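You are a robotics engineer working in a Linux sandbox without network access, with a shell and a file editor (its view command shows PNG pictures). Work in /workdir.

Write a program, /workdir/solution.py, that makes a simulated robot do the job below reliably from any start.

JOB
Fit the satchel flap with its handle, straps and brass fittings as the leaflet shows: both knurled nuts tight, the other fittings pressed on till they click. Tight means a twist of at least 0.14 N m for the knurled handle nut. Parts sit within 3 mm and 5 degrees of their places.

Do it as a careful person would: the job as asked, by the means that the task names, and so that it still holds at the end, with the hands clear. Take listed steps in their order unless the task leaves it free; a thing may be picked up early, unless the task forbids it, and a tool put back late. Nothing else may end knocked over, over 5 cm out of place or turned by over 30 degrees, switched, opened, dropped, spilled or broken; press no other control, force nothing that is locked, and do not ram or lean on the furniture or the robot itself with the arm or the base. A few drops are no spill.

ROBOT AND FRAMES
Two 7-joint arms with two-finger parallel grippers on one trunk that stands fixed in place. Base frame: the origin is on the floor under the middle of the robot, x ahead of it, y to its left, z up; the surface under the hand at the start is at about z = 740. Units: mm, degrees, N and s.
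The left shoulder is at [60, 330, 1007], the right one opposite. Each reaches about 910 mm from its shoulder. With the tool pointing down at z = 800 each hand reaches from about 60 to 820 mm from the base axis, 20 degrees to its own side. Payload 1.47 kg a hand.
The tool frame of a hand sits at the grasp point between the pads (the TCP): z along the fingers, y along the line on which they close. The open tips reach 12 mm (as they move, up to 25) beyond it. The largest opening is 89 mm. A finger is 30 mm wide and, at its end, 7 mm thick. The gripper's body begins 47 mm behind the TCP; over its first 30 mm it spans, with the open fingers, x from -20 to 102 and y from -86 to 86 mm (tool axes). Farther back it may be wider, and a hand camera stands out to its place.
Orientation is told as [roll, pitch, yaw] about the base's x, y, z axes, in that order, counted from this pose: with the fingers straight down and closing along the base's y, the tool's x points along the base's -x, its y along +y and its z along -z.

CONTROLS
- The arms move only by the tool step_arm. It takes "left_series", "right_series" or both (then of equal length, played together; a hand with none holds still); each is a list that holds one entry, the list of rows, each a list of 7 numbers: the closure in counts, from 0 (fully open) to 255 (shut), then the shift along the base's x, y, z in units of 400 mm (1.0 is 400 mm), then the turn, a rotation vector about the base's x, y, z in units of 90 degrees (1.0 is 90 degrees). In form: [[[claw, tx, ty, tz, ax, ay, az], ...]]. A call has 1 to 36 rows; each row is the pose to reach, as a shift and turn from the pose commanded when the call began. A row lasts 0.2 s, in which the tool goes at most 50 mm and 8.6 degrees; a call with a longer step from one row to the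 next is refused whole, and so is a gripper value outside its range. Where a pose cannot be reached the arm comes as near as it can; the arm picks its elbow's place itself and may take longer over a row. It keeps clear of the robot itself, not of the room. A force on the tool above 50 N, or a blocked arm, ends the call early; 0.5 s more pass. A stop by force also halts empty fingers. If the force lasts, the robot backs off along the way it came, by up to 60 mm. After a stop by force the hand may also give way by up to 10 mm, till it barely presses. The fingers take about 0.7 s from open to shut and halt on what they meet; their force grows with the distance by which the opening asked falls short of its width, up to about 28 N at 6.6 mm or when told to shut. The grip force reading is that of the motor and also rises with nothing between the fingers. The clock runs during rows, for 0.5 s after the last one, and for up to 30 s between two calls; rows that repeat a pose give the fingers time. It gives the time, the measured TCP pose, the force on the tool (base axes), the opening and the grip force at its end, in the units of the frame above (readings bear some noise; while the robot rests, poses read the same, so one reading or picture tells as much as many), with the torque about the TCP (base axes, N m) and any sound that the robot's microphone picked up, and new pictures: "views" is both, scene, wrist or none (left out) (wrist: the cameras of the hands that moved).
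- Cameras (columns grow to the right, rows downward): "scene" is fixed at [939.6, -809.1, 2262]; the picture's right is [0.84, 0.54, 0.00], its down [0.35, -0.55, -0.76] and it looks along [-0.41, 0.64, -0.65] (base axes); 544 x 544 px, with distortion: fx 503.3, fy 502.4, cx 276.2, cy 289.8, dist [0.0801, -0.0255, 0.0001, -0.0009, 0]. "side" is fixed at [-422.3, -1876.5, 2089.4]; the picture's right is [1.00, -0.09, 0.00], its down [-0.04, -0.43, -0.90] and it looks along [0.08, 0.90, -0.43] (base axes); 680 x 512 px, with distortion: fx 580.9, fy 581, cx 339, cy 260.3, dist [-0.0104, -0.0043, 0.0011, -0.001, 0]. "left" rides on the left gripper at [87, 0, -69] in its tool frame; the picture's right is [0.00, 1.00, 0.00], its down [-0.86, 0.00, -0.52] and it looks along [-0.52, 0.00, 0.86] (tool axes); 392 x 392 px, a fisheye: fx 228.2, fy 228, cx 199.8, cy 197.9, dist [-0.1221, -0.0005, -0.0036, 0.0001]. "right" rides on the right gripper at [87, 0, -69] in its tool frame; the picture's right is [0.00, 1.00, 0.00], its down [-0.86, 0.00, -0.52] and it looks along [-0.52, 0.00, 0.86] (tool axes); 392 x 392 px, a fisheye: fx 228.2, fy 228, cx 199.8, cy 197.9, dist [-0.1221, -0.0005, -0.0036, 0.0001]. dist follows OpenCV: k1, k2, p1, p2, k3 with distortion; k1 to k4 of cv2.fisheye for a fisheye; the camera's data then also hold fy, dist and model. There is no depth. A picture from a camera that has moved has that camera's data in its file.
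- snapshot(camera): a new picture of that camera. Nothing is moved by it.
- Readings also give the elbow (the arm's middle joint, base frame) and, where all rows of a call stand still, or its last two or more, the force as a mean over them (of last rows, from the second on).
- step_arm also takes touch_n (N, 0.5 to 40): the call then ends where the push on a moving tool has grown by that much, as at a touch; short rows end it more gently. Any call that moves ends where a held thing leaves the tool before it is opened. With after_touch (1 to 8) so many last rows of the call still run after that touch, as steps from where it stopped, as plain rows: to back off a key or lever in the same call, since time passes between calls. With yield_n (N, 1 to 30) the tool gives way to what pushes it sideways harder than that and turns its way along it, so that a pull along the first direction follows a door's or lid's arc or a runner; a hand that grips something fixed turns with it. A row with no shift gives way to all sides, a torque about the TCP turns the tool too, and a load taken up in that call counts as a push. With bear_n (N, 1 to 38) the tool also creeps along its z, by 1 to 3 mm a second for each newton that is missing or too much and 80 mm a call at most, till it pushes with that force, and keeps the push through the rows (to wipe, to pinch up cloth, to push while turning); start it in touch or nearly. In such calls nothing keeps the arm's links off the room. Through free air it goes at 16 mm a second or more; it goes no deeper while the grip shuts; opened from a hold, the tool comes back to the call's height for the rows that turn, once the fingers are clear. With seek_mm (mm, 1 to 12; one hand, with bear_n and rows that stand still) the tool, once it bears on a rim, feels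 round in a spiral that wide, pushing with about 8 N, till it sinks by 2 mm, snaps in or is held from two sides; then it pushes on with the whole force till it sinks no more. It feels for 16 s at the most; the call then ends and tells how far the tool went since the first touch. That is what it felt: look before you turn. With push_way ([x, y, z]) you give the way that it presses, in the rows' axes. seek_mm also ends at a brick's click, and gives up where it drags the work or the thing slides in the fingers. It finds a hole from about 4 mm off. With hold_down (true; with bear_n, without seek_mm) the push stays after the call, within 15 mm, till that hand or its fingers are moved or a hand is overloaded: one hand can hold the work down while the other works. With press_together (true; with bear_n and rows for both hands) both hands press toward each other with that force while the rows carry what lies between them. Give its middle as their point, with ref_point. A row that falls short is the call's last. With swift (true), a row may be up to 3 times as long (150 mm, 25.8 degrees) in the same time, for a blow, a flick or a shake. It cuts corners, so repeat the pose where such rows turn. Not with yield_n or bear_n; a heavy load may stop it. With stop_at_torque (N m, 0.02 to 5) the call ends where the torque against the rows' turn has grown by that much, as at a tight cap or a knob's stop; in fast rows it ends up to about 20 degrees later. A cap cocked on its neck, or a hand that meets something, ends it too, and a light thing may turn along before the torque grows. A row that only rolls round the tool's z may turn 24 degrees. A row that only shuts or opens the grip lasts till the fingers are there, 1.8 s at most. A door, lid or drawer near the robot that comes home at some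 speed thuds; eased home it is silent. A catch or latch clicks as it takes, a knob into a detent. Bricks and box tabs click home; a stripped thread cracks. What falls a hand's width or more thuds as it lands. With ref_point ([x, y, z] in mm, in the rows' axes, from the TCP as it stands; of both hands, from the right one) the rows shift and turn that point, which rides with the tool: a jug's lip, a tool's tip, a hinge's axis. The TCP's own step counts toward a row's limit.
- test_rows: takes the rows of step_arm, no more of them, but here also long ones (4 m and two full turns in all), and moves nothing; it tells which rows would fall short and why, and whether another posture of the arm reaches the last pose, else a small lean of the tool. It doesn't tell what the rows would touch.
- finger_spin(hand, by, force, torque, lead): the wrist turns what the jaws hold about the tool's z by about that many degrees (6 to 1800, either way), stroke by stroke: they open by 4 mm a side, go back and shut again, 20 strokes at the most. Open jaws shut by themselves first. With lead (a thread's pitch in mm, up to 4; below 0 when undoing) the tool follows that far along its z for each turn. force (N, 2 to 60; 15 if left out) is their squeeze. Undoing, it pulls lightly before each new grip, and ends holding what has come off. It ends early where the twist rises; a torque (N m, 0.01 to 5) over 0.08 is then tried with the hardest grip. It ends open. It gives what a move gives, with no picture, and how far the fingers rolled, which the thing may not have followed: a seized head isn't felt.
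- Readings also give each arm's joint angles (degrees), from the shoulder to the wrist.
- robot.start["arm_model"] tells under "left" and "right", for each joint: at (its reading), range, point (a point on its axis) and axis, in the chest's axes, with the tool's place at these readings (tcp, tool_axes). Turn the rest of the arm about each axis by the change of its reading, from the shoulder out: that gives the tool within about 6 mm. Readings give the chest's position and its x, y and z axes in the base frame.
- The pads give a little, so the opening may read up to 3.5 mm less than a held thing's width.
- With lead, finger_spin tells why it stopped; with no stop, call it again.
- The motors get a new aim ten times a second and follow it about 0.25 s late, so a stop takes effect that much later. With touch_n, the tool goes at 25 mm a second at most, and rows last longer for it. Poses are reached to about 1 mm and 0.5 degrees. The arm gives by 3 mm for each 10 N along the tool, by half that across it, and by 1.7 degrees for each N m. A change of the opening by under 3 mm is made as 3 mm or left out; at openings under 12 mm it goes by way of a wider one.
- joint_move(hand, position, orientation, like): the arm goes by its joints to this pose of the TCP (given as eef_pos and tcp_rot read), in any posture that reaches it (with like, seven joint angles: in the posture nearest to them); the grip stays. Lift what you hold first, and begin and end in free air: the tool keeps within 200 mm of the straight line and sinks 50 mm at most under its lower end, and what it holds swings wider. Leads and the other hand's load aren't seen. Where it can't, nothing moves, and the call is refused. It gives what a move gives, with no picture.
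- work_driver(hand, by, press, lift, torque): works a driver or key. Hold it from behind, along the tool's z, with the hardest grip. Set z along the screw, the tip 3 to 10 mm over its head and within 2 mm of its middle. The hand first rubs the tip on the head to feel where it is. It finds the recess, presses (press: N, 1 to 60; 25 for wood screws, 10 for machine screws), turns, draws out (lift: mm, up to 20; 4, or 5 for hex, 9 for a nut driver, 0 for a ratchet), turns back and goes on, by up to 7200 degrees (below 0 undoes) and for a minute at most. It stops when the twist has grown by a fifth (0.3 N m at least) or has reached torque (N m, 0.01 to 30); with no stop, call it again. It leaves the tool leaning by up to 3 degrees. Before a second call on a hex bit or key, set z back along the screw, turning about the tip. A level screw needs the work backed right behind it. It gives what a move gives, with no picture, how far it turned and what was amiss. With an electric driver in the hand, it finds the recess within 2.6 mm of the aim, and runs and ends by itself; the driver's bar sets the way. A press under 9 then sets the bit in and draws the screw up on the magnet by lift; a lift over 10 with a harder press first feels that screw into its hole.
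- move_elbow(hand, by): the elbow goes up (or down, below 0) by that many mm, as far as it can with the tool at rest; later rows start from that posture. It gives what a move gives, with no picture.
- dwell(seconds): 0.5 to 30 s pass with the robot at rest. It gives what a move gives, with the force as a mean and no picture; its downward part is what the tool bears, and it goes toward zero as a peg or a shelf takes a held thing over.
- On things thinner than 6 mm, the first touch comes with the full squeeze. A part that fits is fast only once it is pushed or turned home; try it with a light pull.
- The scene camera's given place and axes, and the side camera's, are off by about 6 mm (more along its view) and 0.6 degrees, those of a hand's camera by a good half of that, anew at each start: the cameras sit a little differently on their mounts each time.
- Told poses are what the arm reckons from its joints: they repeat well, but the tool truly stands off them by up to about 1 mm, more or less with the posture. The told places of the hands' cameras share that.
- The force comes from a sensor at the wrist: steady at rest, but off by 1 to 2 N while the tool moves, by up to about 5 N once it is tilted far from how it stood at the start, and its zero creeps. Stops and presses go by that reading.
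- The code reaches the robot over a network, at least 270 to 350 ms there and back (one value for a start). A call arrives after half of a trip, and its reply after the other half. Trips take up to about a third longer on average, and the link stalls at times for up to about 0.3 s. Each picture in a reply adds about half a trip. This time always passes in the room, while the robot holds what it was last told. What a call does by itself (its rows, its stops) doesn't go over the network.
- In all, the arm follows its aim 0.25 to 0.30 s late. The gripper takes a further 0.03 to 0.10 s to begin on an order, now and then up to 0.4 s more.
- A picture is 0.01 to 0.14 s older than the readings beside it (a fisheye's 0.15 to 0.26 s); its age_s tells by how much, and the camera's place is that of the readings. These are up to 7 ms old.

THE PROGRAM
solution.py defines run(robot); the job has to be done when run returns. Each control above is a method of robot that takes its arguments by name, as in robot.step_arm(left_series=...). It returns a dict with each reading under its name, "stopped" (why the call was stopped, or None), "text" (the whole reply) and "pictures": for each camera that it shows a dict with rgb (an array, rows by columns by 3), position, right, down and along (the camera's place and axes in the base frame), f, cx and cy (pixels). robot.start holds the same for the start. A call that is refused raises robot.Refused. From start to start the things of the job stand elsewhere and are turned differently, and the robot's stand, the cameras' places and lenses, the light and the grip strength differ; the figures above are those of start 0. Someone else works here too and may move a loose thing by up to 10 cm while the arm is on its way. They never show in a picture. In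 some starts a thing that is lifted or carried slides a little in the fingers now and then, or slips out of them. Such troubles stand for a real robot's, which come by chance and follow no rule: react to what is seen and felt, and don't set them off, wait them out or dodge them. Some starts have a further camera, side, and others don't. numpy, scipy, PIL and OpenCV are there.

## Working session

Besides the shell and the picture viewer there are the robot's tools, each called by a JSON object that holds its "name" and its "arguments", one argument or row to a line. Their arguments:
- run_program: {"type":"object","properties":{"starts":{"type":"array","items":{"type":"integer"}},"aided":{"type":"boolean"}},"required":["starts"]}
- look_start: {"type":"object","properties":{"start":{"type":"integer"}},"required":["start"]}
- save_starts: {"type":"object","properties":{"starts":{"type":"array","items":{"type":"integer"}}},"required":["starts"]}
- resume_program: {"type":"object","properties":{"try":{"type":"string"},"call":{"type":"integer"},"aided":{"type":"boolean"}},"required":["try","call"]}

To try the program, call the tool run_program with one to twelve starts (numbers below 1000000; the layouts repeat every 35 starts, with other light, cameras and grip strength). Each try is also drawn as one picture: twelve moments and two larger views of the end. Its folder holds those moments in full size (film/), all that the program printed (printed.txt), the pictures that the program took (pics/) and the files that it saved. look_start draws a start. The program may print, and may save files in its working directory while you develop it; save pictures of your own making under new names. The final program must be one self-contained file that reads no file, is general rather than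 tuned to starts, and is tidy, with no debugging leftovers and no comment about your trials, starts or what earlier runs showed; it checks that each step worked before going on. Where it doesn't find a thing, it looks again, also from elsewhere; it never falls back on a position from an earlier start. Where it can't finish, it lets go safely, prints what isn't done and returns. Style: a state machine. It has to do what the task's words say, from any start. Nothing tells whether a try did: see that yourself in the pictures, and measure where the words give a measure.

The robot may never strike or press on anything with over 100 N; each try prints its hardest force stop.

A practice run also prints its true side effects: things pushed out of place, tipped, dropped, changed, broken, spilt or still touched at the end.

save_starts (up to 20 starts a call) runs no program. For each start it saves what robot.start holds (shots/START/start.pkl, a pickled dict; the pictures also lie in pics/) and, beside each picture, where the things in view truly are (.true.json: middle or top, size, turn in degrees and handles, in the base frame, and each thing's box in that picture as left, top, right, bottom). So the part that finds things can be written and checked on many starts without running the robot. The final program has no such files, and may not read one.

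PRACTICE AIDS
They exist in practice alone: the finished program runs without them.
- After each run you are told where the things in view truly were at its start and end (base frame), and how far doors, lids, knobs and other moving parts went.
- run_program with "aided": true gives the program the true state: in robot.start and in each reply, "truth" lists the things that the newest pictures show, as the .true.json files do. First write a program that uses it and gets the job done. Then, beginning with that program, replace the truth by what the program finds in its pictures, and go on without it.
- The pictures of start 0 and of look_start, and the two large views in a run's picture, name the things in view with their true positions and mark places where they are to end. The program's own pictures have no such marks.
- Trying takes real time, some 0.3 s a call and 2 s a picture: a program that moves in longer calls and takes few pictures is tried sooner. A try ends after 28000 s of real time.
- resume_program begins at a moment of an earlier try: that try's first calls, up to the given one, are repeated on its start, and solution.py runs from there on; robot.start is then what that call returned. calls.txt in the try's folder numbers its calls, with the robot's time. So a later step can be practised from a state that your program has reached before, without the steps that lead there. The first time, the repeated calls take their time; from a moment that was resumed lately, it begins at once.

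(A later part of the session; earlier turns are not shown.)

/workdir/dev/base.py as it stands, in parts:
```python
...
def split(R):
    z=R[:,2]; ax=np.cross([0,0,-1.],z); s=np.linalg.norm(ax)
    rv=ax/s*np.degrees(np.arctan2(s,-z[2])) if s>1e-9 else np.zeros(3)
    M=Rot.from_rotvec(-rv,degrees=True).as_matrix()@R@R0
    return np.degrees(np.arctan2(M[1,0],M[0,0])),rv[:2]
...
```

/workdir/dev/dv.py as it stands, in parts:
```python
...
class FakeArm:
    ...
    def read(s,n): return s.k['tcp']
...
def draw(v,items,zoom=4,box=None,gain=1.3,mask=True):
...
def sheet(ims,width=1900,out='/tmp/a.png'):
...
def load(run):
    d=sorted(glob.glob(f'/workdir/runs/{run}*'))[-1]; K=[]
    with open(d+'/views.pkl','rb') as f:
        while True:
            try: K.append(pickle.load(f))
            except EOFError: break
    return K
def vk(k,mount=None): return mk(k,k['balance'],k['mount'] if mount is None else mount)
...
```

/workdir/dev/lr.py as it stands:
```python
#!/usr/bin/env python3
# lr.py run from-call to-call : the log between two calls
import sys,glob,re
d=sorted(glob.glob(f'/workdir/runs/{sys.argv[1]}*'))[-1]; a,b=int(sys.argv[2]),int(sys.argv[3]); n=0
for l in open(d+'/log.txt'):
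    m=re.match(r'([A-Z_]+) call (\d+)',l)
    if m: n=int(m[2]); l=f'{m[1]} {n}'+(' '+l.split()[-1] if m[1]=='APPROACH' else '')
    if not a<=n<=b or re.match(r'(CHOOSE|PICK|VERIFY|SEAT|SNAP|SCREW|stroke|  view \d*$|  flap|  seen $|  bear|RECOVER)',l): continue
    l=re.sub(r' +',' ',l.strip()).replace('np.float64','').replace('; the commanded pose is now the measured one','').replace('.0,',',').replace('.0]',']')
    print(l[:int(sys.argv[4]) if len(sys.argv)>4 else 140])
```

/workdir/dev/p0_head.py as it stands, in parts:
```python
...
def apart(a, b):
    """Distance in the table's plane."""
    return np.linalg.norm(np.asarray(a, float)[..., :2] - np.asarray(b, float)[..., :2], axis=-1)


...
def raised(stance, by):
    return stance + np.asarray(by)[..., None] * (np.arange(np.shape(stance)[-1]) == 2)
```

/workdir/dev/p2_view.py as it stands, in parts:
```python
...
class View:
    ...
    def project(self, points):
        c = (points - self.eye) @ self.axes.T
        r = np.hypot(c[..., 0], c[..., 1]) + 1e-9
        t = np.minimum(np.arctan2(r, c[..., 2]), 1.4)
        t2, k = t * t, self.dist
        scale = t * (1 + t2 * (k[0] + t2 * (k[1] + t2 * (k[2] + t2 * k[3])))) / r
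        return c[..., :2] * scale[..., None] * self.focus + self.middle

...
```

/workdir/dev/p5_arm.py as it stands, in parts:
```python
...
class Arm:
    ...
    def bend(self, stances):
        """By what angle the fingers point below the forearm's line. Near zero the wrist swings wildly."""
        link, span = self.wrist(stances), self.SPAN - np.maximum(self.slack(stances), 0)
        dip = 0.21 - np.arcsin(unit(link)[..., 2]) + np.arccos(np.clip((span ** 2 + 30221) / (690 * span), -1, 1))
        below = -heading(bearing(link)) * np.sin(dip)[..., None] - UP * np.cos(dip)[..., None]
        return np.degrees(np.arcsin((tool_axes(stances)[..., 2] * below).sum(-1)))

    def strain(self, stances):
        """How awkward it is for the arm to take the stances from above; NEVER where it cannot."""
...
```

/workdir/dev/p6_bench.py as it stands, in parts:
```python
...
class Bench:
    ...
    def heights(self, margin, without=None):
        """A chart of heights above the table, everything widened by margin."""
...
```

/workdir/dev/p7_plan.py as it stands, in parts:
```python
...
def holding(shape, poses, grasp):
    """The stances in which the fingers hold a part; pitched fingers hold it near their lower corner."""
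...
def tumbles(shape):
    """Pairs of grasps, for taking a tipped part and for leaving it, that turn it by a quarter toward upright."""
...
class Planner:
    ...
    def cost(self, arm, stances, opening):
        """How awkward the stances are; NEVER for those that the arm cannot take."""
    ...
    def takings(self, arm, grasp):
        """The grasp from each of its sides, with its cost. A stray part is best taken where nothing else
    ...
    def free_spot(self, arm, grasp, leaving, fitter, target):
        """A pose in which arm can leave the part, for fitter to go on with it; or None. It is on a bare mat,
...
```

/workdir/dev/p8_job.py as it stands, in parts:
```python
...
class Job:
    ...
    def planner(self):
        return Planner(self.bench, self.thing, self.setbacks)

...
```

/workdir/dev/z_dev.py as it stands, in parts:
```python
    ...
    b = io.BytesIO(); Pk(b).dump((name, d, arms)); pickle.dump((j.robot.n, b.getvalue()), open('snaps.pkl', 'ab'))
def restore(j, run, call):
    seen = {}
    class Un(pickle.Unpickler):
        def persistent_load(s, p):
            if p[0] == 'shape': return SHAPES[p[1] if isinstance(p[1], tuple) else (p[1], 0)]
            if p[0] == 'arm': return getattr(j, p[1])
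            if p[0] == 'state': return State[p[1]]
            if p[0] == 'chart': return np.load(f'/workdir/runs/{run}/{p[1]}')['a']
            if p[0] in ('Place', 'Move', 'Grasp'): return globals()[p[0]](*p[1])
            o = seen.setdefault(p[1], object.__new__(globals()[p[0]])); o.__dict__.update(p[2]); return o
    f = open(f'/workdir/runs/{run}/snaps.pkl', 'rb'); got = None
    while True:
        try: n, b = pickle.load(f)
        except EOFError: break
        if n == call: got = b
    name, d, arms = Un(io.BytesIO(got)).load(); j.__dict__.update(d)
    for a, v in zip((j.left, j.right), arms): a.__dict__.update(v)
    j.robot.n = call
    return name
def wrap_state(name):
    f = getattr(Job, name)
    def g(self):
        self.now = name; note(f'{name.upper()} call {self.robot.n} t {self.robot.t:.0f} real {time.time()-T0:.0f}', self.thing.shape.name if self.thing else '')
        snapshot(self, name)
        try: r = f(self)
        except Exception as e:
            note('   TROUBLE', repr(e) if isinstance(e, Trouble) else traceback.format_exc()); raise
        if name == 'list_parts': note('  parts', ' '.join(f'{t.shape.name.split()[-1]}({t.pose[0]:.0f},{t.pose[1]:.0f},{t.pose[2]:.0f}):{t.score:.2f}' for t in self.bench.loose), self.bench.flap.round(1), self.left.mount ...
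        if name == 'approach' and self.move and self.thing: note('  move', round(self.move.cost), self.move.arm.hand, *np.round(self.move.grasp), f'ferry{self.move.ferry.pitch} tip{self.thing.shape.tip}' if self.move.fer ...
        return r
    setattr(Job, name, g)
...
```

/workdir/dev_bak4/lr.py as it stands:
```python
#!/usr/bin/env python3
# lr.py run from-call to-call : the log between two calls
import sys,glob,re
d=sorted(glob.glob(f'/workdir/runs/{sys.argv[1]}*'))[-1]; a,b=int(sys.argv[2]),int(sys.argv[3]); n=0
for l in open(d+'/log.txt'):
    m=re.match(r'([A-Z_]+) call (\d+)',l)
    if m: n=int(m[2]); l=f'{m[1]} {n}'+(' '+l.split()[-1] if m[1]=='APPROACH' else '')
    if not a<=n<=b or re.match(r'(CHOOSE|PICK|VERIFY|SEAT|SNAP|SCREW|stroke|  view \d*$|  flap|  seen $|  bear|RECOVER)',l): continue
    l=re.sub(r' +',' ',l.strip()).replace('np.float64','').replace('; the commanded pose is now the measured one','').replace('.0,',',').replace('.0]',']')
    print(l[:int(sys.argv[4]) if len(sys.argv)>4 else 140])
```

{"name": "run_program", "arguments": {
  "starts": [6,8,10,12,13,14,15,16],
  "aided": true
}}

```text
start 6: the program ran to its end; ended at 1710 s after 714 calls; force stops 0; side effects: none; picture: runs/036_start6/film.png
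truly, at the start (base frame, mm): satchel flap middle [589.0, 268.0, 753.0], turned -90.0 degrees; handle bar middle [512.0, 532.0, 756.0], turned -9.0 degrees; pointed strap middle [522.0, 591.0, 756.0], turned -99.0 degrees; pointed strap middle [532.0, 650.0, 756.0], turned -99.0 degrees; ring tab middle [656.0, 23.0, 758.0], turned -9.0 degrees; ring tab middle [647.0, -36.0, 758.0], turned -9.0 degrees; rolled handle middle [408.0, 354.0, 765.0], turned 85.0 degrees; knurled handle nut middle [591.0, -101.0, 748.0], turned 11.0 degrees; strap keeper middle [778.0, -21.0, 744.0], turned 155.0 degrees; knurled handle nut middle [782.0, -179.0, 748.0], turned 36.0 degrees; strap keeper middle [725.0, 38.0, 744.0], turned -71.0 degrees; rivet cap middle [485.0, 98.0, 745.0], turned -64.0 degrees; rivet cap middle [363.0, 106.0, 745.0], turned 41.0 degrees; rivet cap middle [436.0, 179.0, 745.0], turned 145.0 degrees; oval turn lock middle [562.0, -155.0, 749.0], turned 176.0 degrees; name card frame middle [471.0, -172.0, 744.0], turned 70.0 degrees
truly, at the end (base frame, mm): satchel flap middle [584.0, 265.0, 753.0], turned -94.0 degrees; handle bar middle [654.0, 260.0, 747.0], turned 86.0 degrees; pointed strap middle [520.0, 186.0, 747.0], turned -95.0 degrees; pointed strap middle [532.0, 354.0, 747.0], turned -94.0 degrees; ring tab middle [645.0, 146.0, 753.0], turned -94.0 degrees; ring tab middle [663.0, 374.0, 753.0], turned 86.0 degrees; rolled handle middle [654.0, 261.0, 778.0], turned -94.0 degrees; knurled handle nut middle [648.0, 174.0, 765.0], turned 113.0 degrees; strap keeper middle [778.0, -21.0, 744.0], turned 155.0 degrees; strap keeper middle [506.0, 186.0, 750.0], turned 86.0 degrees; rivet cap middle [645.0, 142.0, 758.0], turned -98.0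 degrees; oval turn lock middle [562.0, -155.0, 749.0], turned 176.0 degrees; name card frame middle [471.0, -172.0, 744.0], turned 70.0 degrees; thumb nut middle [450.0, -625.0, 747.0], turned -90.0 degrees; strap rest middle [520.0, 586.0, 747.0], turned -99.0 degrees; thumb nut middle [450.0, -565.0, 747.0], turned -90.0 degrees
align: dropped
pick: the fingers did not close on the handle bar
align: dropped
align: dropped
align: dropped
pick: the fingers did not close on the rivet cap
align: dropped
align: dropped
align: dropped
approach: the strap keeper is out of reach
approach: the strap keeper is out of reach
approach: the strap keeper is out of reach
approach: the strap keeper is out of reach
approach: the strap keeper is out of reach
approach: the strap keeper is out of reach
approach: the strap keeper is out of reach
approach: the strap keeper is out of reach
approach: the strap keeper is out of reach
approach: the strap keeper is out of reach
approach: the strap keeper is out of reach
approach: the strap keeper is out of reach
not done: strap keeper
not done: name card frame
not done: oval turn lock

start 8: the program ran to its end; ended at 1815 s after 773 calls; force stops 0; side effects: none; picture: runs/036_start8/film.png
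truly, at the start (base frame, mm): satchel flap middle [653.0, 233.0, 753.0], turned -94.0 degrees; handle bar middle [624.0, 477.0, 756.0], turned 22.0 degrees; pointed strap middle [602.0, 533.0, 756.0], turned -68.0 degrees; pointed strap middle [580.0, 588.0, 756.0], turned -68.0 degrees; ring tab middle [712.0, 28.0, 758.0], turned -21.0 degrees; ring tab middle [691.0, -29.0, 758.0], turned -21.0 degrees; rolled handle middle [460.0, 260.0, 765.0], turned -80.0 degrees; knurled handle nut middle [457.0, -191.0, 748.0], turned -136.0 degrees; strap keeper middle [689.0, -143.0, 744.0], turned -37.0 degrees; knurled handle nut middle [635.0, -143.0, 748.0], turned -5.0 degrees; strap keeper middle [767.0, -144.0, 744.0], turned -168.0 degrees; rivet cap middle [524.0, -9.0, 745.0], turned -94.0 degrees; rivet cap middle [563.0, 49.0, 745.0], turned 123.0 degrees; rivet cap middle [599.0, -106.0, 745.0], turned -90.0 degrees; rivet cap middle [505.0, 62.0, 745.0], turned -130.0 degrees; rivet cap middle [511.0, -104.0, 745.0], turned -79.0 degrees
truly, at the end (base frame, mm): satchel flap middle [658.0, 236.0, 753.0], turned -93.0 degrees; handle bar middle [727.0, 232.0, 747.0], turned -93.0 degrees; pointed strap middle [595.0, 153.0, 747.0], turned -92.0 degrees; pointed strap middle [603.0, 323.0, 747.0], turned -92.0 degrees; ring tab middle [722.0, 119.0, 753.0], turned -93.0 degrees; ring tab middle [733.0, 347.0, 753.0], turned 88.0 degrees; rolled handle middle [728.0, 233.0, 778.0], turned 87.0 degrees; knurled handle nut middle [724.0, 147.0, 765.0], turned -17.0 degrees; strap keeper middle [582.0, 155.0, 750.0], turned -92.0 degrees; knurled handle nut middle [732.0, 319.0, 765.0], turned -178.0 degrees; strap keeper middle [590.0, 324.0, 750.0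], turned -93.0 degrees; rivet cap middle [733.0, 351.0, 758.0], turned -31.0 degrees; rivet cap middle [659.0, 151.0, 754.0], turned 138.0 degrees; rivet cap middle [722.0, 115.0, 758.0], turned 123.0 degrees; rivet cap middle [622.0, 153.0, 754.0], turned 31.0 degrees; rivet cap middle [630.0, 322.0, 754.0], turned -161.0 degrees
align: dropped
align: the part slipped out of the fingers
align: dropped
align: dropped
align: dropped
align: dropped
align: dropped
align: dropped
align: dropped
align: dropped

start 10: the program ran to its end; ended at 731 s after 234 calls; force stops 0; side effects: none; picture: runs/036_start10/film.png
truly, at the start (base frame, mm): satchel flap middle [579.0, 222.0, 753.0], turned -90.0 degrees; handle bar middle [560.0, 489.0, 756.0], turned -29.0 degrees; pointed strap middle [590.0, 541.0, 756.0], turned -119.0 degrees; pointed strap middle [619.0, 593.0, 756.0], turned -119.0 degrees; ring tab middle [651.0, -47.0, 758.0], turned 15.0 degrees; ring tab middle [666.0, -105.0, 758.0], turned 15.0 degrees; rolled handle middle [441.0, 277.0, 765.0], turned -93.0 degrees; knurled handle nut middle [529.0, -45.0, 748.0], turned 159.0 degrees; strap keeper middle [718.0, 107.0, 744.0], turned 76.0 degrees; knurled handle nut middle [548.0, -130.0, 748.0], turned 8.0 degrees; strap keeper middle [446.0, 7.0, 744.0], turned -21.0 degrees; rivet cap middle [372.0, 180.0, 745.0], turned 70.0 degrees; rivet cap middle [459.0, -174.0, 745.0], turned 88.0 degrees; rivet cap middle [373.0, 97.0, 745.0], turned -167.0 degrees; oval turn lock middle [791.0, -206.0, 749.0], turned -41.0 degrees; name card frame middle [409.0, -282.0, 744.0], turned 113.0 degrees
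truly, at the end (base frame, mm): satchel flap middle [579.0, 222.0, 753.0], turned -90.0 degrees; handle bar middle [650.0, 222.0, 747.0], turned -90.0 degrees; pointed strap middle [590.0, 541.0, 756.0], turned -119.0 degrees; pointed strap middle [619.0, 593.0, 756.0], turned -119.0 degrees; ring tab middle [649.0, 107.0, 754.0], turned -90.0 degrees; ring tab middle [650.0, 336.0, 753.0], turned 90.0 degrees; rolled handle middle [498.0, 232.0, 754.0], turned -92.0 degrees; knurled handle nut middle [529.0, -45.0, 748.0], turned 159.0 degrees; strap keeper middle [718.0, 107.0, 744.0], turned 76.0 degrees; knurled handle nut middle [548.0, -130.0, 748.0], turned 8.0 degrees; strap keeper middle [446.0, 7.0, 744.0], turned -21.0 degrees; rivet cap middle [466.0, -38.0, 745.0], turned 173.0 degrees; rivet cap middle [372.0, 180.0, 745.0], turned 70.0 degrees; rivet cap middle [670.0, 26.0, 745.0], turned -170.0 degrees; rivet cap middle [603.0, 37.0, 745.0], turned 158.0 degrees; rivet cap middle [459.0, -174.0, 745.0], turned 88.0 degrees
align: dropped
align: dropped
align: dropped
approach: the rolled handle is out of reach
approach: the rolled handle is out of reach
approach: the rolled handle is out of reach
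approach: the rolled handle is out of reach
approach: the rolled handle is out of reach
approach: the rolled handle is out of reach
approach: the rolled handle is out of reach
approach: the rolled handle is not where it was
approach: the rolled handle is out of reach
approach: the rolled handle is out of reach
approach: the rolled handle is out of reach
not done: rolled handle
not done: knurled handle nut
not done: knurled handle nut
not done: pointed strap
not done: pointed strap
not done: rivet cap
not done: rivet cap
not done: rivet cap
not done: rivet cap
not done: rivet cap
not done: rivet cap
not done: strap keeper
not done: strap keeper
not done: name card frame
not done: oval turn lock

start 12: the program ran to its end; ended at 530 s after 166 calls; force stops 0; side effects: none; picture: runs/036_start12/film.png
truly, at the start (base frame, mm): satchel flap middle [545.0, 197.0, 753.0], turned -99.0 degrees; handle bar middle [438.0, 435.0, 756.0], turned 15.0 degrees; pointed strap middle [424.0, 493.0, 756.0], turned -75.0 degrees; pointed strap middle [408.0, 551.0, 756.0], turned -75.0 degrees; ring tab middle [614.0, -20.0, 758.0], turned 0.0 degrees; ring tab middle [614.0, -80.0, 758.0], turned 0.0 degrees; rolled handle middle [355.0, 164.0, 765.0], turned 112.0 degrees; knurled handle nut middle [370.0, -82.0, 748.0], turned -47.0 degrees; strap keeper middle [410.0, -220.0, 744.0], turned -11.0 degrees; knurled handle nut middle [479.0, -149.0, 748.0], turned 27.0 degrees; strap keeper middle [489.0, -211.0, 744.0], turned -134.0 degrees; rivet cap middle [461.0, -78.0, 745.0], turned 46.0 degrees; rivet cap middle [369.0, -28.0, 745.0], turned -158.0 degrees; rivet cap middle [521.0, -65.0, 745.0], turned -104.0 degrees; rivet cap middle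 [507.0, -18.0, 745.0], turned -134.0 degrees; rivet cap middle [432.0, -9.0, 745.0], turned 50.0 degrees
truly, at the end (base frame, mm): satchel flap middle [545.0, 197.0, 753.0], turned -99.0 degrees; handle bar middle [607.0, 249.0, 747.0], turned -96.0 degrees; pointed strap middle [424.0, 493.0, 756.0], turned -75.0 degrees; pointed strap middle [408.0, 551.0, 756.0], turned -75.0 degrees; ring tab middle [614.0, -20.0, 758.0], turned 0.0 degrees; ring tab middle [614.0, -80.0, 758.0], turned 0.0 degrees; rolled handle middle [355.0, 164.0, 765.0], turned 112.0 degrees; knurled handle nut middle [370.0, -82.0, 748.0], turned -47.0 degrees; strap keeper middle [410.0, -220.0, 744.0], turned -11.0 degrees; knurled handle nut middle [479.0, -149.0, 748.0], turned 27.0 degrees; strap keeper middle [489.0, -211.0, 744.0], turned -134.0 degrees; rivet cap middle [461.0, -78.0, 745.0], turned 46.0 degrees; rivet cap middle [521.0, -65.0, 745.0], turned -104.0 degrees; rivet cap middle [507.0, -18.0, 745.0], turned -134.0 degrees; rivet cap middle [683.0, -71.0, 745.0], turned -116.0 degrees; rivet cap middle [432.0, -9.0, 745.0], turned 50.0 degrees
align: dropped
align: the part slipped out of the fingers
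approach: the handle bar is not where it was
approach: the handle bar is not where it was
approach: the handle bar is not where it was
approach: the handle bar is out of reach
approach: the handle bar is out of reach
approach: the handle bar is not where it was
approach: the handle bar is not where it was
approach: the handle bar is not where it was
approach: the handle bar is not where it was
approach: the handle bar is not where it was
not done: handle bar
not done: ring tab
not done: ring tab
not done: rolled handle
not done: knurled handle nut
not done: knurled handle nut
not done: pointed strap
not done: pointed strap
not done: rivet cap
not done: rivet cap
not done: rivet cap
not done: rivet cap
not done: rivet cap
not done: rivet cap
not done: strap keeper
not done: strap keeper
not done: name card frame
not done: oval turn lock

start 13: the program ran to its end; ended at 1545 s after 675 calls; force stops 0; side effects: none; picture: runs/036_start13/film.png
truly, at the start (base frame, mm): satchel flap middle [641.0, 277.0, 753.0], turned -78.0 degrees; handle bar middle [719.0, 486.0, 756.0], turned 0.0 degrees; pointed strap middle [720.0, 546.0, 756.0], turned -90.0 degrees; pointed strap middle [719.0, 606.0, 756.0], turned -90.0 degrees; ring tab middle [701.0, 64.0, 758.0], turned 5.0 degrees; ring tab middle [706.0, 4.0, 758.0], turned 5.0 degrees; rolled handle middle [433.0, 325.0, 765.0], turned -114.0 degrees; knurled handle nut middle [470.0, -28.0, 748.0], turned -35.0 degrees; strap keeper middle [453.0, 104.0, 744.0], turned -86.0 degrees; knurled handle nut middle [732.0, -73.0, 748.0], turned -151.0 degrees; strap keeper middle [561.0, 53.0, 744.0], turned 177.0 degrees; rivet cap middle [579.0, -40.0, 745.0], turned -75.0 degrees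; rivet cap middle [585.0, 88.0, 745.0], turned -96.0 degrees; rivet cap middle [670.0, -207.0, 745.0], turned -60.0 degrees; rivet cap middle [460.0, 159.0, 745.0], turned -60.0 degrees; rivet cap middle [686.0, -68.0, 745.0], turned 153.0 degrees
truly, at the end (base frame, mm): satchel flap middle [642.0, 273.0, 753.0], turned -79.0 degrees; handle bar middle [711.0, 287.0, 747.0], turned -79.0 degrees; pointed strap middle [602.0, 178.0, 747.0], turned -78.0 degrees; pointed strap middle [568.0, 344.0, 747.0], turned -78.0 degrees; ring tab middle [733.0, 175.0, 753.0], turned -79.0 degrees; ring tab middle [689.0, 400.0, 753.0], turned 101.0 degrees; rolled handle middle [710.0, 288.0, 778.0], turned 101.0 degrees; knurled handle nut middle [728.0, 203.0, 765.0], turned -82.0 degrees; strap keeper middle [588.0, 176.0, 750.0], turned -78.0 degrees; knurled handle nut middle [693.0, 372.0, 765.0], turned -12.0 degrees; strap keeper middle [555.0, 342.0, 750.0], turned 101.0 degrees; rivet cap middle [664.0, 191.0, 754.0], turned -59.0 degrees; rivet cap middle [687.0, 403.0, 758.0], turned 5.0 degrees; rivet cap middle [594.0, 350.0, 754.0], turned -22.0 degrees; rivet cap middle [734.0, 172.0, 758.0], turned -65.0 degrees; rivet cap middle [628.0, 184.0, 754.0], turned 56.0 degrees
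align: dropped
align: the part slipped out of the fingers
align: dropped
align: dropped
align: dropped
align: dropped
align: dropped
verify: the strap keeper does not sit at its place
align: dropped
verify: the oval turn lock does not sit at its place

start 14: the program ran to its end; ended at 689 s after 242 calls; force stops 0; side effects: none; picture: runs/036_start14/film.png
truly, at the start (base frame, mm): satchel flap middle [663.0, 241.0, 753.0], turned -86.0 degrees; handle bar middle [613.0, 460.0, 756.0], turned -6.0 degrees; pointed strap middle [620.0, 519.0, 756.0], turned -96.0 degrees; pointed strap middle [627.0, 579.0, 756.0], turned -96.0 degrees; ring tab middle [696.0, 13.0, 758.0], turned 0.0 degrees; ring tab middle [696.0, -47.0, 758.0], turned 0.0 degrees; rolled handle middle [449.0, 310.0, 765.0], turned -90.0 degrees; knurled handle nut middle [492.0, 33.0, 748.0], turned -6.0 degrees; strap keeper middle [774.0, -144.0, 744.0], turned 33.0 degrees; knurled handle nut middle [514.0, -144.0, 748.0], turned -18.0 degrees; strap keeper middle [811.0, 20.0, 744.0], turned -54.0 degrees; rivet cap middle [417.0, 73.0, 745.0], turned 67.0 degrees; rivet cap middle [490.0, 237.0, 745.0], turned 122.0 degrees; rivet cap middle [497.0, -191.0, 745.0], turned 33.0 degrees; rivet cap middle [460.0, 106.0, 745.0], turned -3.0 degrees; rivet cap middle [399.0, 215.0, 745.0], turned 131.0 degrees
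truly, at the end (base frame, mm): satchel flap middle [663.0, 241.0, 753.0], turned -86.0 degrees; handle bar middle [733.0, 245.0, 747.0], turned 94.0 degrees; pointed strap middle [620.0, 518.0, 756.0], turned -96.0 degrees; pointed strap middle [627.0, 578.0, 756.0], turned -96.0 degrees; ring tab middle [740.0, 131.0, 753.0], turned -86.0 degrees; ring tab middle [671.0, 59.0, 744.0], turned 17.0 degrees; rolled handle middle [449.0, 310.0, 765.0], turned -90.0 degrees; knurled handle nut middle [492.0, 33.0, 748.0], turned -6.0 degrees; strap keeper middle [774.0, -144.0, 744.0], turned 33.0 degrees; knurled handle nut middle [514.0, -144.0, 748.0], turned -18.0 degrees; strap keeper middle [811.0, 20.0, 744.0], turned -54.0 degrees; rivet cap middle [490.0, 237.0, 745.0], turned 122.0 degrees; rivet cap middle [497.0, -191.0, 745.0], turned 33.0 degrees; rivet cap middle [399.0, 215.0, 745.0], turned 131.0 degrees; rivet cap middle [621.0, 15.0, 745.0], turned -127.0 degrees; oval turn lock middle [442.0, -105.0, 749.0], turned 115.0 degrees
align: the part slipped out of the fingers
align: dropped
pick: the fingers did not close on the ring tab
pick: the fingers did not close on the ring tab
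pick: the fingers did not close on the ring tab
pick: the fingers did not close on the ring tab
pick: the fingers did not close on the ring tab
pick: the fingers did not close on the ring tab
pick: the fingers did not close on the ring tab
pick: the fingers did not close on the ring tab
pick: the fingers did not close on the ring tab
pick: the fingers did not close on the ring tab
pick: the fingers did not close on the ring tab
not done: ring tab
not done: rolled handle
not done: knurled handle nut
not done: knurled handle nut
not done: pointed strap
not done: pointed strap
not done: rivet cap
not done: rivet cap
not done: rivet cap
not done: rivet cap
not done: rivet cap
not done: rivet cap
not done: strap keeper
not done: strap keeper
not done: name card frame
not done: oval turn lock

start 15: the program ran to its end; ended at 1979 s after 795 calls; force stops 0; side effects: none; picture: runs/036_start15/film.png
truly, at the start (base frame, mm): satchel flap middle [643.0, 236.0, 753.0], turned -92.0 degrees; handle bar middle [536.0, 440.0, 756.0], turned 0.0 degrees; pointed strap middle [537.0, 500.0, 756.0], turned -90.0 degrees; pointed strap middle [536.0, 560.0, 756.0], turned -90.0 degrees; ring tab middle [685.0, -41.0, 758.0], turned -20.0 degrees; ring tab middle [664.0, -97.0, 758.0], turned -20.0 degrees; rolled handle middle [477.0, 291.0, 765.0], turned -90.0 degrees; knurled handle nut middle [578.0, 53.0, 748.0], turned 110.0 degrees; strap keeper middle [453.0, 126.0, 744.0], turned -69.0 degrees; knurled handle nut middle [496.0, 25.0, 748.0], turned 24.0 degrees; strap keeper middle [759.0, 32.0, 744.0], turned 81.0 degrees; rivet cap middle [534.0, -230.0, 745.0], turned 109.0 degrees; rivet cap middle [489.0, 61.0, 745.0], turned 10.0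 degrees; rivet cap middle [757.0, -162.0, 745.0], turned 146.0 degrees; rivet cap middle [412.0, 146.0, 745.0], turned -109.0 degrees; rivet cap middle [449.0, 28.0, 745.0], turned 46.0 degrees
truly, at the end (base frame, mm): satchel flap middle [647.0, 247.0, 753.0], turned -93.0 degrees; handle bar middle [716.0, 243.0, 747.0], turned -93.0 degrees; pointed strap middle [583.0, 165.0, 747.0], turned -93.0 degrees; pointed strap middle [593.0, 334.0, 747.0], turned -93.0 degrees; ring tab middle [709.0, 130.0, 753.0], turned -93.0 degrees; ring tab middle [724.0, 357.0, 753.0], turned 87.0 degrees; rolled handle middle [703.0, 266.0, 756.0], turned -100.0 degrees; knurled handle nut middle [722.0, 329.0, 765.0], turned -137.0 degrees; strap keeper middle [570.0, 166.0, 750.0], turned -93.0 degrees; knurled handle nut middle [712.0, 157.0, 765.0], turned 156.0 degrees; strap keeper middle [580.0, 336.0, 750.0], turned 86.0 degrees; rivet cap middle [610.0, 164.0, 754.0], turned 71.0 degrees; rivet cap middle [647.0, 162.0, 754.0], turned 7.0 degrees; rivet cap middle [710.0, 125.0, 758.0], turned 87.0 degrees; rivet cap middle [723.0, 361.0, 758.0], turned -121.0 degrees; rivet cap middle [620.0, 334.0, 754.0], turned -117.0 degrees
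align: dropped
approach: the handle bar is not where it was
pick: the fingers did not close on the handle bar
approach: the handle bar is not where it was
approach: the handle bar is not where it was
pick: the part slipped out of the fingers
align: dropped
align: dropped
align: dropped
align: dropped
verify: the rivet cap does not sit at its place
align: dropped
align: dropped
verify: the strap keeper does not sit at its place
align: dropped
verify: the strap keeper does not sit at its place
align: dropped
align: dropped

start 16: the program ran to its end; ended at 949 s after 324 calls; force stops 0; side effects: none; picture: runs/036_start16/film.png
truly, at the start (base frame, mm): satchel flap middle [671.0, 287.0, 753.0], turned -96.0 degrees; handle bar middle [648.0, 500.0, 756.0], turned 12.0 degrees; pointed strap middle [637.0, 559.0, 756.0], turned -78.0 degrees; pointed strap middle [624.0, 618.0, 756.0], turned -78.0 degrees; ring tab middle [742.0, 82.0, 758.0], turned 5.0 degrees; ring tab middle [747.0, 22.0, 758.0], turned 5.0 degrees; rolled handle middle [486.0, 328.0, 765.0], turned -85.0 degrees; knurled handle nut middle [869.0, -37.0, 748.0], turned 148.0 degrees; strap keeper middle [523.0, 97.0, 744.0], turned 18.0 degrees; knurled handle nut middle [758.0, -98.0, 748.0], turned -165.0 degrees; strap keeper middle [457.0, 157.0, 744.0], turned 83.0 degrees; oval turn lock middle [636.0, 87.0, 749.0], turned -39.0 degrees; name card frame middle [526.0, -84.0, 744.0], turned 34.0 degrees; paint roller middle [610.0, -270.0, 764.0], turned -90.0 degrees; roller cradle middle [610.0, -270.0, 754.0], turned -90.0 degrees; paint wiper middle [550.0, -360.0, 751.0], turned -90.0 degrees
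truly, at the end (base frame, mm): satchel flap middle [671.0, 287.0, 753.0], turned -96.0 degrees; handle bar middle [741.0, 281.0, 747.0], turned -95.0 degrees; pointed strap middle [637.0, 559.0, 756.0], turned -78.0 degrees; pointed strap middle [624.0, 618.0, 756.0], turned -78.0 degrees; ring tab middle [732.0, 118.0, 744.0], turned -7.0 degrees; ring tab middle [746.0, 20.0, 758.0], turned 5.0 degrees; rolled handle middle [486.0, 328.0, 765.0], turned -85.0 degrees; knurled handle nut middle [869.0, -37.0, 748.0], turned 148.0 degrees; strap keeper middle [523.0, 97.0, 744.0], turned 18.0 degrees; knurled handle nut middle [758.0, -98.0, 748.0], turned -165.0 degrees; strap keeper middle [457.0, 157.0, 744.0], turned 83.0 degrees; rivet cap middle [678.0, -98.0, 745.0], turned -17.0 degrees; rivet cap middle [720.0, -189.0, 745.0], turned 18.0 degrees; rivet cap middle [581.0, 32.0, 745.0], turned -46.0 degrees; rivet cap middle [844.0, -177.0, 745.0], turned 75.0 degrees; rivet cap middle [630.0, -90.0, 745.0], turned -62.0 degrees
align: dropped
verify: the handle bar does not sit at its place
approach: the handle bar is not where it was
approach: the handle bar is not where it was
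approach: the handle bar is not where it was
approach: the handle bar is not where it was
align: dropped
pick: the fingers did not close on the ring tab
pick: the fingers did not close on the ring tab
pick: the fingers did not close on the ring tab
pick: the fingers did not close on the ring tab
pick: the fingers did not close on the ring tab
pick: the fingers did not close on the ring tab
pick: the fingers did not close on the ring tab
pick: the fingers did not close on the ring tab
pick: the fingers did not close on the ring tab
pick: the fingers did not close on the ring tab
pick: the fingers did not close on the ring tab
not done: ring tab
not done: ring tab
not done: rolled handle
not done: knurled handle nut
not done: knurled handle nut
not done: pointed strap
not done: pointed strap
not done: rivet cap
not done: rivet cap
not done: rivet cap
not done: rivet cap
not done: rivet cap
not done: rivet cap
not done: strap keeper
not done: strap keeper
not done: name card frame
not done: oval turn lock
```

```bash
cd /workdir; grep -n -B3 -A22 'DROP rolled' runs/036_start15/log.txt | sed 's/  */ /g; s/np.float64//g' | cut -c1-150; grep -n -A25 'ALIGN.*rolled' runs/036_start15/log.txt | tail -n 26 | sed 's/  */ /g; s/np.float64//g' | cut -c1-150
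```

```text
180- move 2 left 180.0 0.0 0.0 0.0 [714. 233. 753. 448.] [477.1 291.7 740. 90.7] J [-1. -1. 6.]
181-PICK call 162 t 486 real 725 rolled handle
182- grip 14.1 [-0. -0.3 -0.1 -0. -0.1 0.2]
183: DROP rolled handle 166 [ -0. 70. 36. -540.]
184-RECOVER call 166 t 500 real 739 rolled handle
185-VERIFY call 169 t 505 real 742 rolled handle
186- view 58 true [-16.4 -4.6] z 744.0 776.0 yaw -91.0 88.1 tilt 92
187- flap [643.7 235.7 740. 267.9] 96
188-verify rolled handle [-1.3 0.1 0. -0. ] 0.36
189-CHOOSE call 172 t 509 real 746 rolled handle
190-APPROACH call 172 t 509 real 746 knurled handle nut
191- view 59 true [-1.4 -0.9] z 740.0 740.0 yaw 24.0 0.0 tilt 0
192- seen 
193- move 0 left 300.0 0.0 0.0 0.0 [711. 147. 757. 343.] [496.6 25.6 740. 0. ] J [27. 22. 8.]
194-PICK call 174 t 514 real 751 knurled handle nut
195- grip 18.8 [ 0.2 -0.2 0.4 -0. -0.2 0.3]
196-ALIGN call 176 t 520 real 755 knurled handle nut
197- view 60 true [-0.2 -0.1] z 773.0 772.9 yaw 153.0 129.1 tilt 1
198- flap [643.3 235.7 740. 268. ] 50
199-held knurled handle nut [-0.62 0.01 0. 0. ] 0.69
200-SEAT call 179 t 530 real 770 knurled handle nut
201-lower [-0.2 -0. 4.6 -0.2 0.1 0.1] [ 0.1 -0.3 0.2]
202-SCREW call 181 t 534 real 776 knurled handle nut
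203-stroke 0.47 [-0.3 -0.5 -3. ] [ 0.05 -0.02 0. ] [ 710.6 146.2 790.2 -101. -0.2 -0.1] False
204-stroke 0.95 [-0.3 -0.8 -0.3] [0.04 0.01 0.01] [ 710.1 147. 792.1 -100.9 0. -0. ] False
205-stroke 1.42 [ 0.1 -0.6 -0.4] [ 0.05 -0.02 -0.01] [ 710.2 147.2 792.2 -100.6 0. -0. ] False
```

```bash
cd /workdir; cat > dev/pv.py <<'E'
# pv.py run:index[:R[:zoom]] ... : views cropped round the thing, with its believed outline
exec(open('/workdir/dev/dv.py').read())
ALL={(s.name,s.tip):s for s in LARGEST_FIRST+TIPPED}; C={}; ims=[]
for a in sys.argv[1:]:
    a=a.split(':'); run=a[0]; K=C.setdefault(run,None) or load(run); C[run]=K
    for i in a[1].split(','):
        k=K[int(i)]; v=vk(k); R=int(a[2]) if len(a)>2 else 196; z=int(a[3]) if len(a)>3 else max(1,round(230/R))
        n,p,tip=k['thing'] or (None,np.r_[k['flap'][:3],0],0); T=[t for t in k['truth'] or [] if t['name']==n]
        c=np.array(min(T,key=lambda t:apart(t['centre'],p))['centre'],float) if T else p[:3]
        u=np.clip(v.project(c).astype(int),R,392-R)
        ims.append(draw(v,[(ALL[n,tip],p)] if n and len(a)>4 else [],z,(u[0]-R,u[1]-R,u[0]+R,u[1]+R),1.3,False))
sheet(ims,1700)
E
python3 dev/pv.py 036_start15:58:130:3; python3 dev/lr.py 036_start10 95 234 130 | grep -v -E '^(SEARCH|APPROACH|CALIB|LIST|SURV|mount)' | head -40
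```

```text
grip 24.1 [-0.3 -0. 0. -0. 0.3 0. ]
ALIGN 97
view 29 true [ 0.3 -1.1] z 770.0 769.9 yaw 90.0 90.1 tilt 0
held ring tab [-0.76 -0.16 0. -0.5 ] 0.52
lower [-0.3 -0.1 0.2 0.1 0. 0.2] [ 0. -0.4 0.2]
view 30 true [ 0.9 -0.3] z 749.0 749.2 yaw 90.0 90.1 tilt 0
verify ring tab [-0.1 0.2 0. 0.3] 0.53
view 31 true [ 0.3 -0.4] z 738.0 740.0 yaw -93.0 87.2 tilt 0
move 2 left 180.0 0.0 0.0 0.0 [649. 222. 753. 450.] [440.9 277.8 740. 87.2] J [ 26. -7. -19.]
grip 13.9 [-0.2 -0.5 0.1 -0.1 -0. -0.3]
DROP rolled handle 113 [ -0. 10. 36. -540.]
view 32 true [-91.4 10.2] z 739.0 776.0 yaw -92.0 90.1 tilt 97
seen [(0, [477, 159, 740, 89], (0.29)), (0, [514, 233, 747, 88], (0.28)), (0, [477, 162, 747, 86], (0.32)), (0, [500, 332, 747, 79
TROUBLE Trouble('the rolled handle is out of reach')
view 33 true [-3. 1.1] z 739.0 747.0 yaw -92.0 96.3 tilt 97
seen [(90, [502, 233, 747, -266], (0.36)), (90, [498, 231, 747, 92], (0.37))]
TROUBLE Trouble('the rolled handle is out of reach')
view 34 true [-0.2 1. ] z 739.0 747.0 yaw -92.0 92.0 tilt 97
seen [(90, [496, 232, 747, -271], (0.38)), (90, [500, 230, 747, 97], (0.38))]
TROUBLE Trouble('the rolled handle is out of reach')
GAP 142 11 [33, -20, -10] [398, 193, 957]
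GAP 144 12 [35, -20, -12] [395, 195, 940]
parts handle(520,269,747):0.23 strap(620,594,754):0.46 strap(592,540,754):0.37 frame(410,-281,740):0.58 lock(790,-203,740):0.43 ke
TROUBLE Trouble('the rolled handle is out of reach')
view 49 true [-21.9 -37.4] z 739.0 747.0 yaw -92.0 27.8 tilt 97
seen [(0, [514, 232, 747, 88], (0.31)), (90, [498, 236, 747, 79], (0.35)), (90, [488, 138, 747, 225], (0.3))]
TROUBLE Trouble('the rolled handle is out of reach')
view 50 true [10.2 94.5] z 739.0 747.0 yaw -92.0 -135.2 tilt 97
TROUBLE Trouble('the rolled handle is out of reach')
view 51 true [-0.7 0.3] z 739.0 747.0 yaw -92.0 87.3 tilt 97
seen [(90, [497, 232, 747, -272], (0.38)), (90, [502, 234, 747, 94], (0.38))]
TROUBLE Trouble('the rolled handle is out of reach')
parts handle(564,625,740):0.32 strap(589,542,754):0.45 strap(484,257,747):0.20 frame(411,-281,740):0.59 lock(792,-204,740):0.42 ke
TROUBLE Trouble('the rolled handle is not where it was')
GAP 214 16 [34, -16, -18] [429, 227, 955]
GAP 216 19 [36, -16, -20] [429, 228, 940]
parts handle(498,233,747):0.47 strap(619,593,754):0.47 strap(592,540,754):0.38 frame(411,-281,740):0.55 lock(791,-204,740):0.43 ke
TROUBLE Trouble('the rolled handle is out of reach')
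view 85 true [ 0.2 -0.5] z 739.0 747.0 yaw -92.0 87.4 tilt 97
seen [(90, [497, 233, 747, 88], (0.4)), (90, [497, 231, 747, 93], (0.37))]
```

View /tmp/a.png

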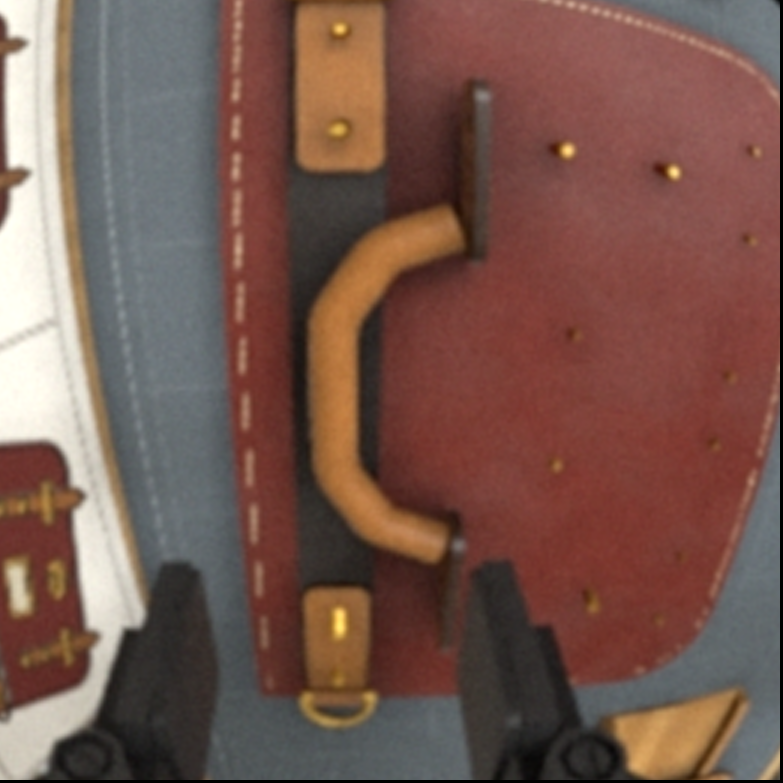

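```bash
cd /workdir; cat > dev/off.py <<'E'
exec(open('/workdir/dev/dv.py').read())
import io
SHAPES={(s.name,s.tip):s for s in LARGEST_FIRST+TIPPED+(FLAP,RACK,LEAFLET)}
src=open('/workdir/dev/z_dev.py').read(); exec(src[src.index('def restore'):src.index('def wrap_state')])
class SimArm(Arm):
    stance=None; opening=30.
    def __init__(s,hand): s.hand=hand
class Bag: pass
def job_at(run,call):
    j=object.__new__(Job); j.left,j.right=SimArm('left'),SimArm('right'); j.robot=Bag(); j.now=restore(j,run,call); return j
def chart_im(b,extra=None):
    h=np.maximum(b.heights(0),b.slopes); im=np.dstack([np.clip(h*6,0,255)]*3); im[...,2]+=90*b.mat*(h<=0); im[...,0]+=60*(b.inside<0)*(h<=0)
    if extra is not None: im[...,1]+=70*extra
    return np.ascontiguousarray(np.clip(im,0,255).astype(np.uint8))
E
grep -n 'APPROACH' runs/036_start10/log.txt | tail -3; cat > /tmp/o1.py <<'E'
exec(open('/workdir/dev/off.py').read())
j=job_at('036_start10',int(sys.argv[1])); p=j.planner(); t=j.thing; print(j.now,t.shape.name,t.shape.tip,t.pose,t.stray,p.perched,j.setbacks)
for g,l in tumbles(t.shape): print(g,p.takings(j.left,g),p.free_spot(j.left,g,l,j.left,j.target))
print(sorted(p.takings(j.left,Grasp(t.shape.sides)))[:3])
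for l in [l for g,l in tumbles(t.shape)]:
    best=[]
    for yaw in range(0,360,20):
        st=holding(t.shape,np.array([480,0,740,yaw]),l); best.append((yaw,round(float(j.left.strain(st))),round(float(j.left.bend(st))),round(float(p.cost(j.left,raised(st,8)[None],38)[0]))))
    print(best)
sheet([cv2.resize(chart_im(j.bench,p.taken==0),None,fx=2,fy=2)])
E
python3 /tmp/o1.py $(grep 'APPROACH' runs/036_start10/log.txt | tail -1 | awk '{print $3}')
```

```text
242:APPROACH call 222 t 665 real 919 rolled handle
248:APPROACH call 228 t 708 real 953 rolled handle
254:APPROACH call 232 t 719 real 968 rolled handle
finish rolled handle 90 [497.11 233.17 747.    87.89] True True 12
Grasp(side=0, pitch=0.0, shift=0.0, roll=-12) [(np.float64(42.93798671804066), Grasp(side=np.int64(0), pitch=0.0, shift=0.0, roll=-12))] None
Grasp(side=180, pitch=0.0, shift=0.0, roll=12) [(np.float64(41.36340027026237), Grasp(side=np.int64(180), pitch=0.0, shift=0.0, roll=12))] None
[(np.float64(44.60008968627948), Grasp(side=np.int64(0), pitch=0.0, shift=0.0, roll=0.0)), (np.float64(109.84865157841269), Grasp(side=np.int64(180), pitch=0.0, shift=0.0, roll=0.0))]
[(0, 1000000, 42, 1000000), (20, 1000000, 45, 1000000), (40, 1000000, 47, 1000000), (60, 1000000, 47, 1000000), (80, 1000000, 46, 1000000), (100, 1000000, 43, 1000000), (120, 22, 45, 336), (140, 1000000, 32, 1000000), (160, 26, 14, 341), (180, 1000000, -8, 1000000), (200, 1000000, -33, 1000000), (220, 1000000, -58, 1000000), (240, 1000000, -62, 1000000), (260, 1000000, -38, 1000000), (280, 1000000, -12, 1000000), (300, 14, 10, 329), (320, 0, 29, 315), (340, 0, 43, 315)]
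[(0, 1000000, 42, 1000000), (20, 1000000, 45, 1000000), (40, 1000000, 47, 1000000), (60, 1000000, 47, 1000000), (80, 1000000, 46, 1000000), (100, 1000000, 43, 1000000), (120, 7, 45, 321), (140, 0, 32, 315), (160, 10, 14, 324), (180, 1000000, -8, 1000000), (200, 1000000, -33, 1000000), (220, 1000000, -58, 1000000), (240, 1000000, -62, 1000000), (260, 1000000, -38, 1000000), (280, 1000000, -12, 1000000), (300, 29, 10, 344), (320, 1000000, 29, 1000000), (340, 17, 43, 332)]
```

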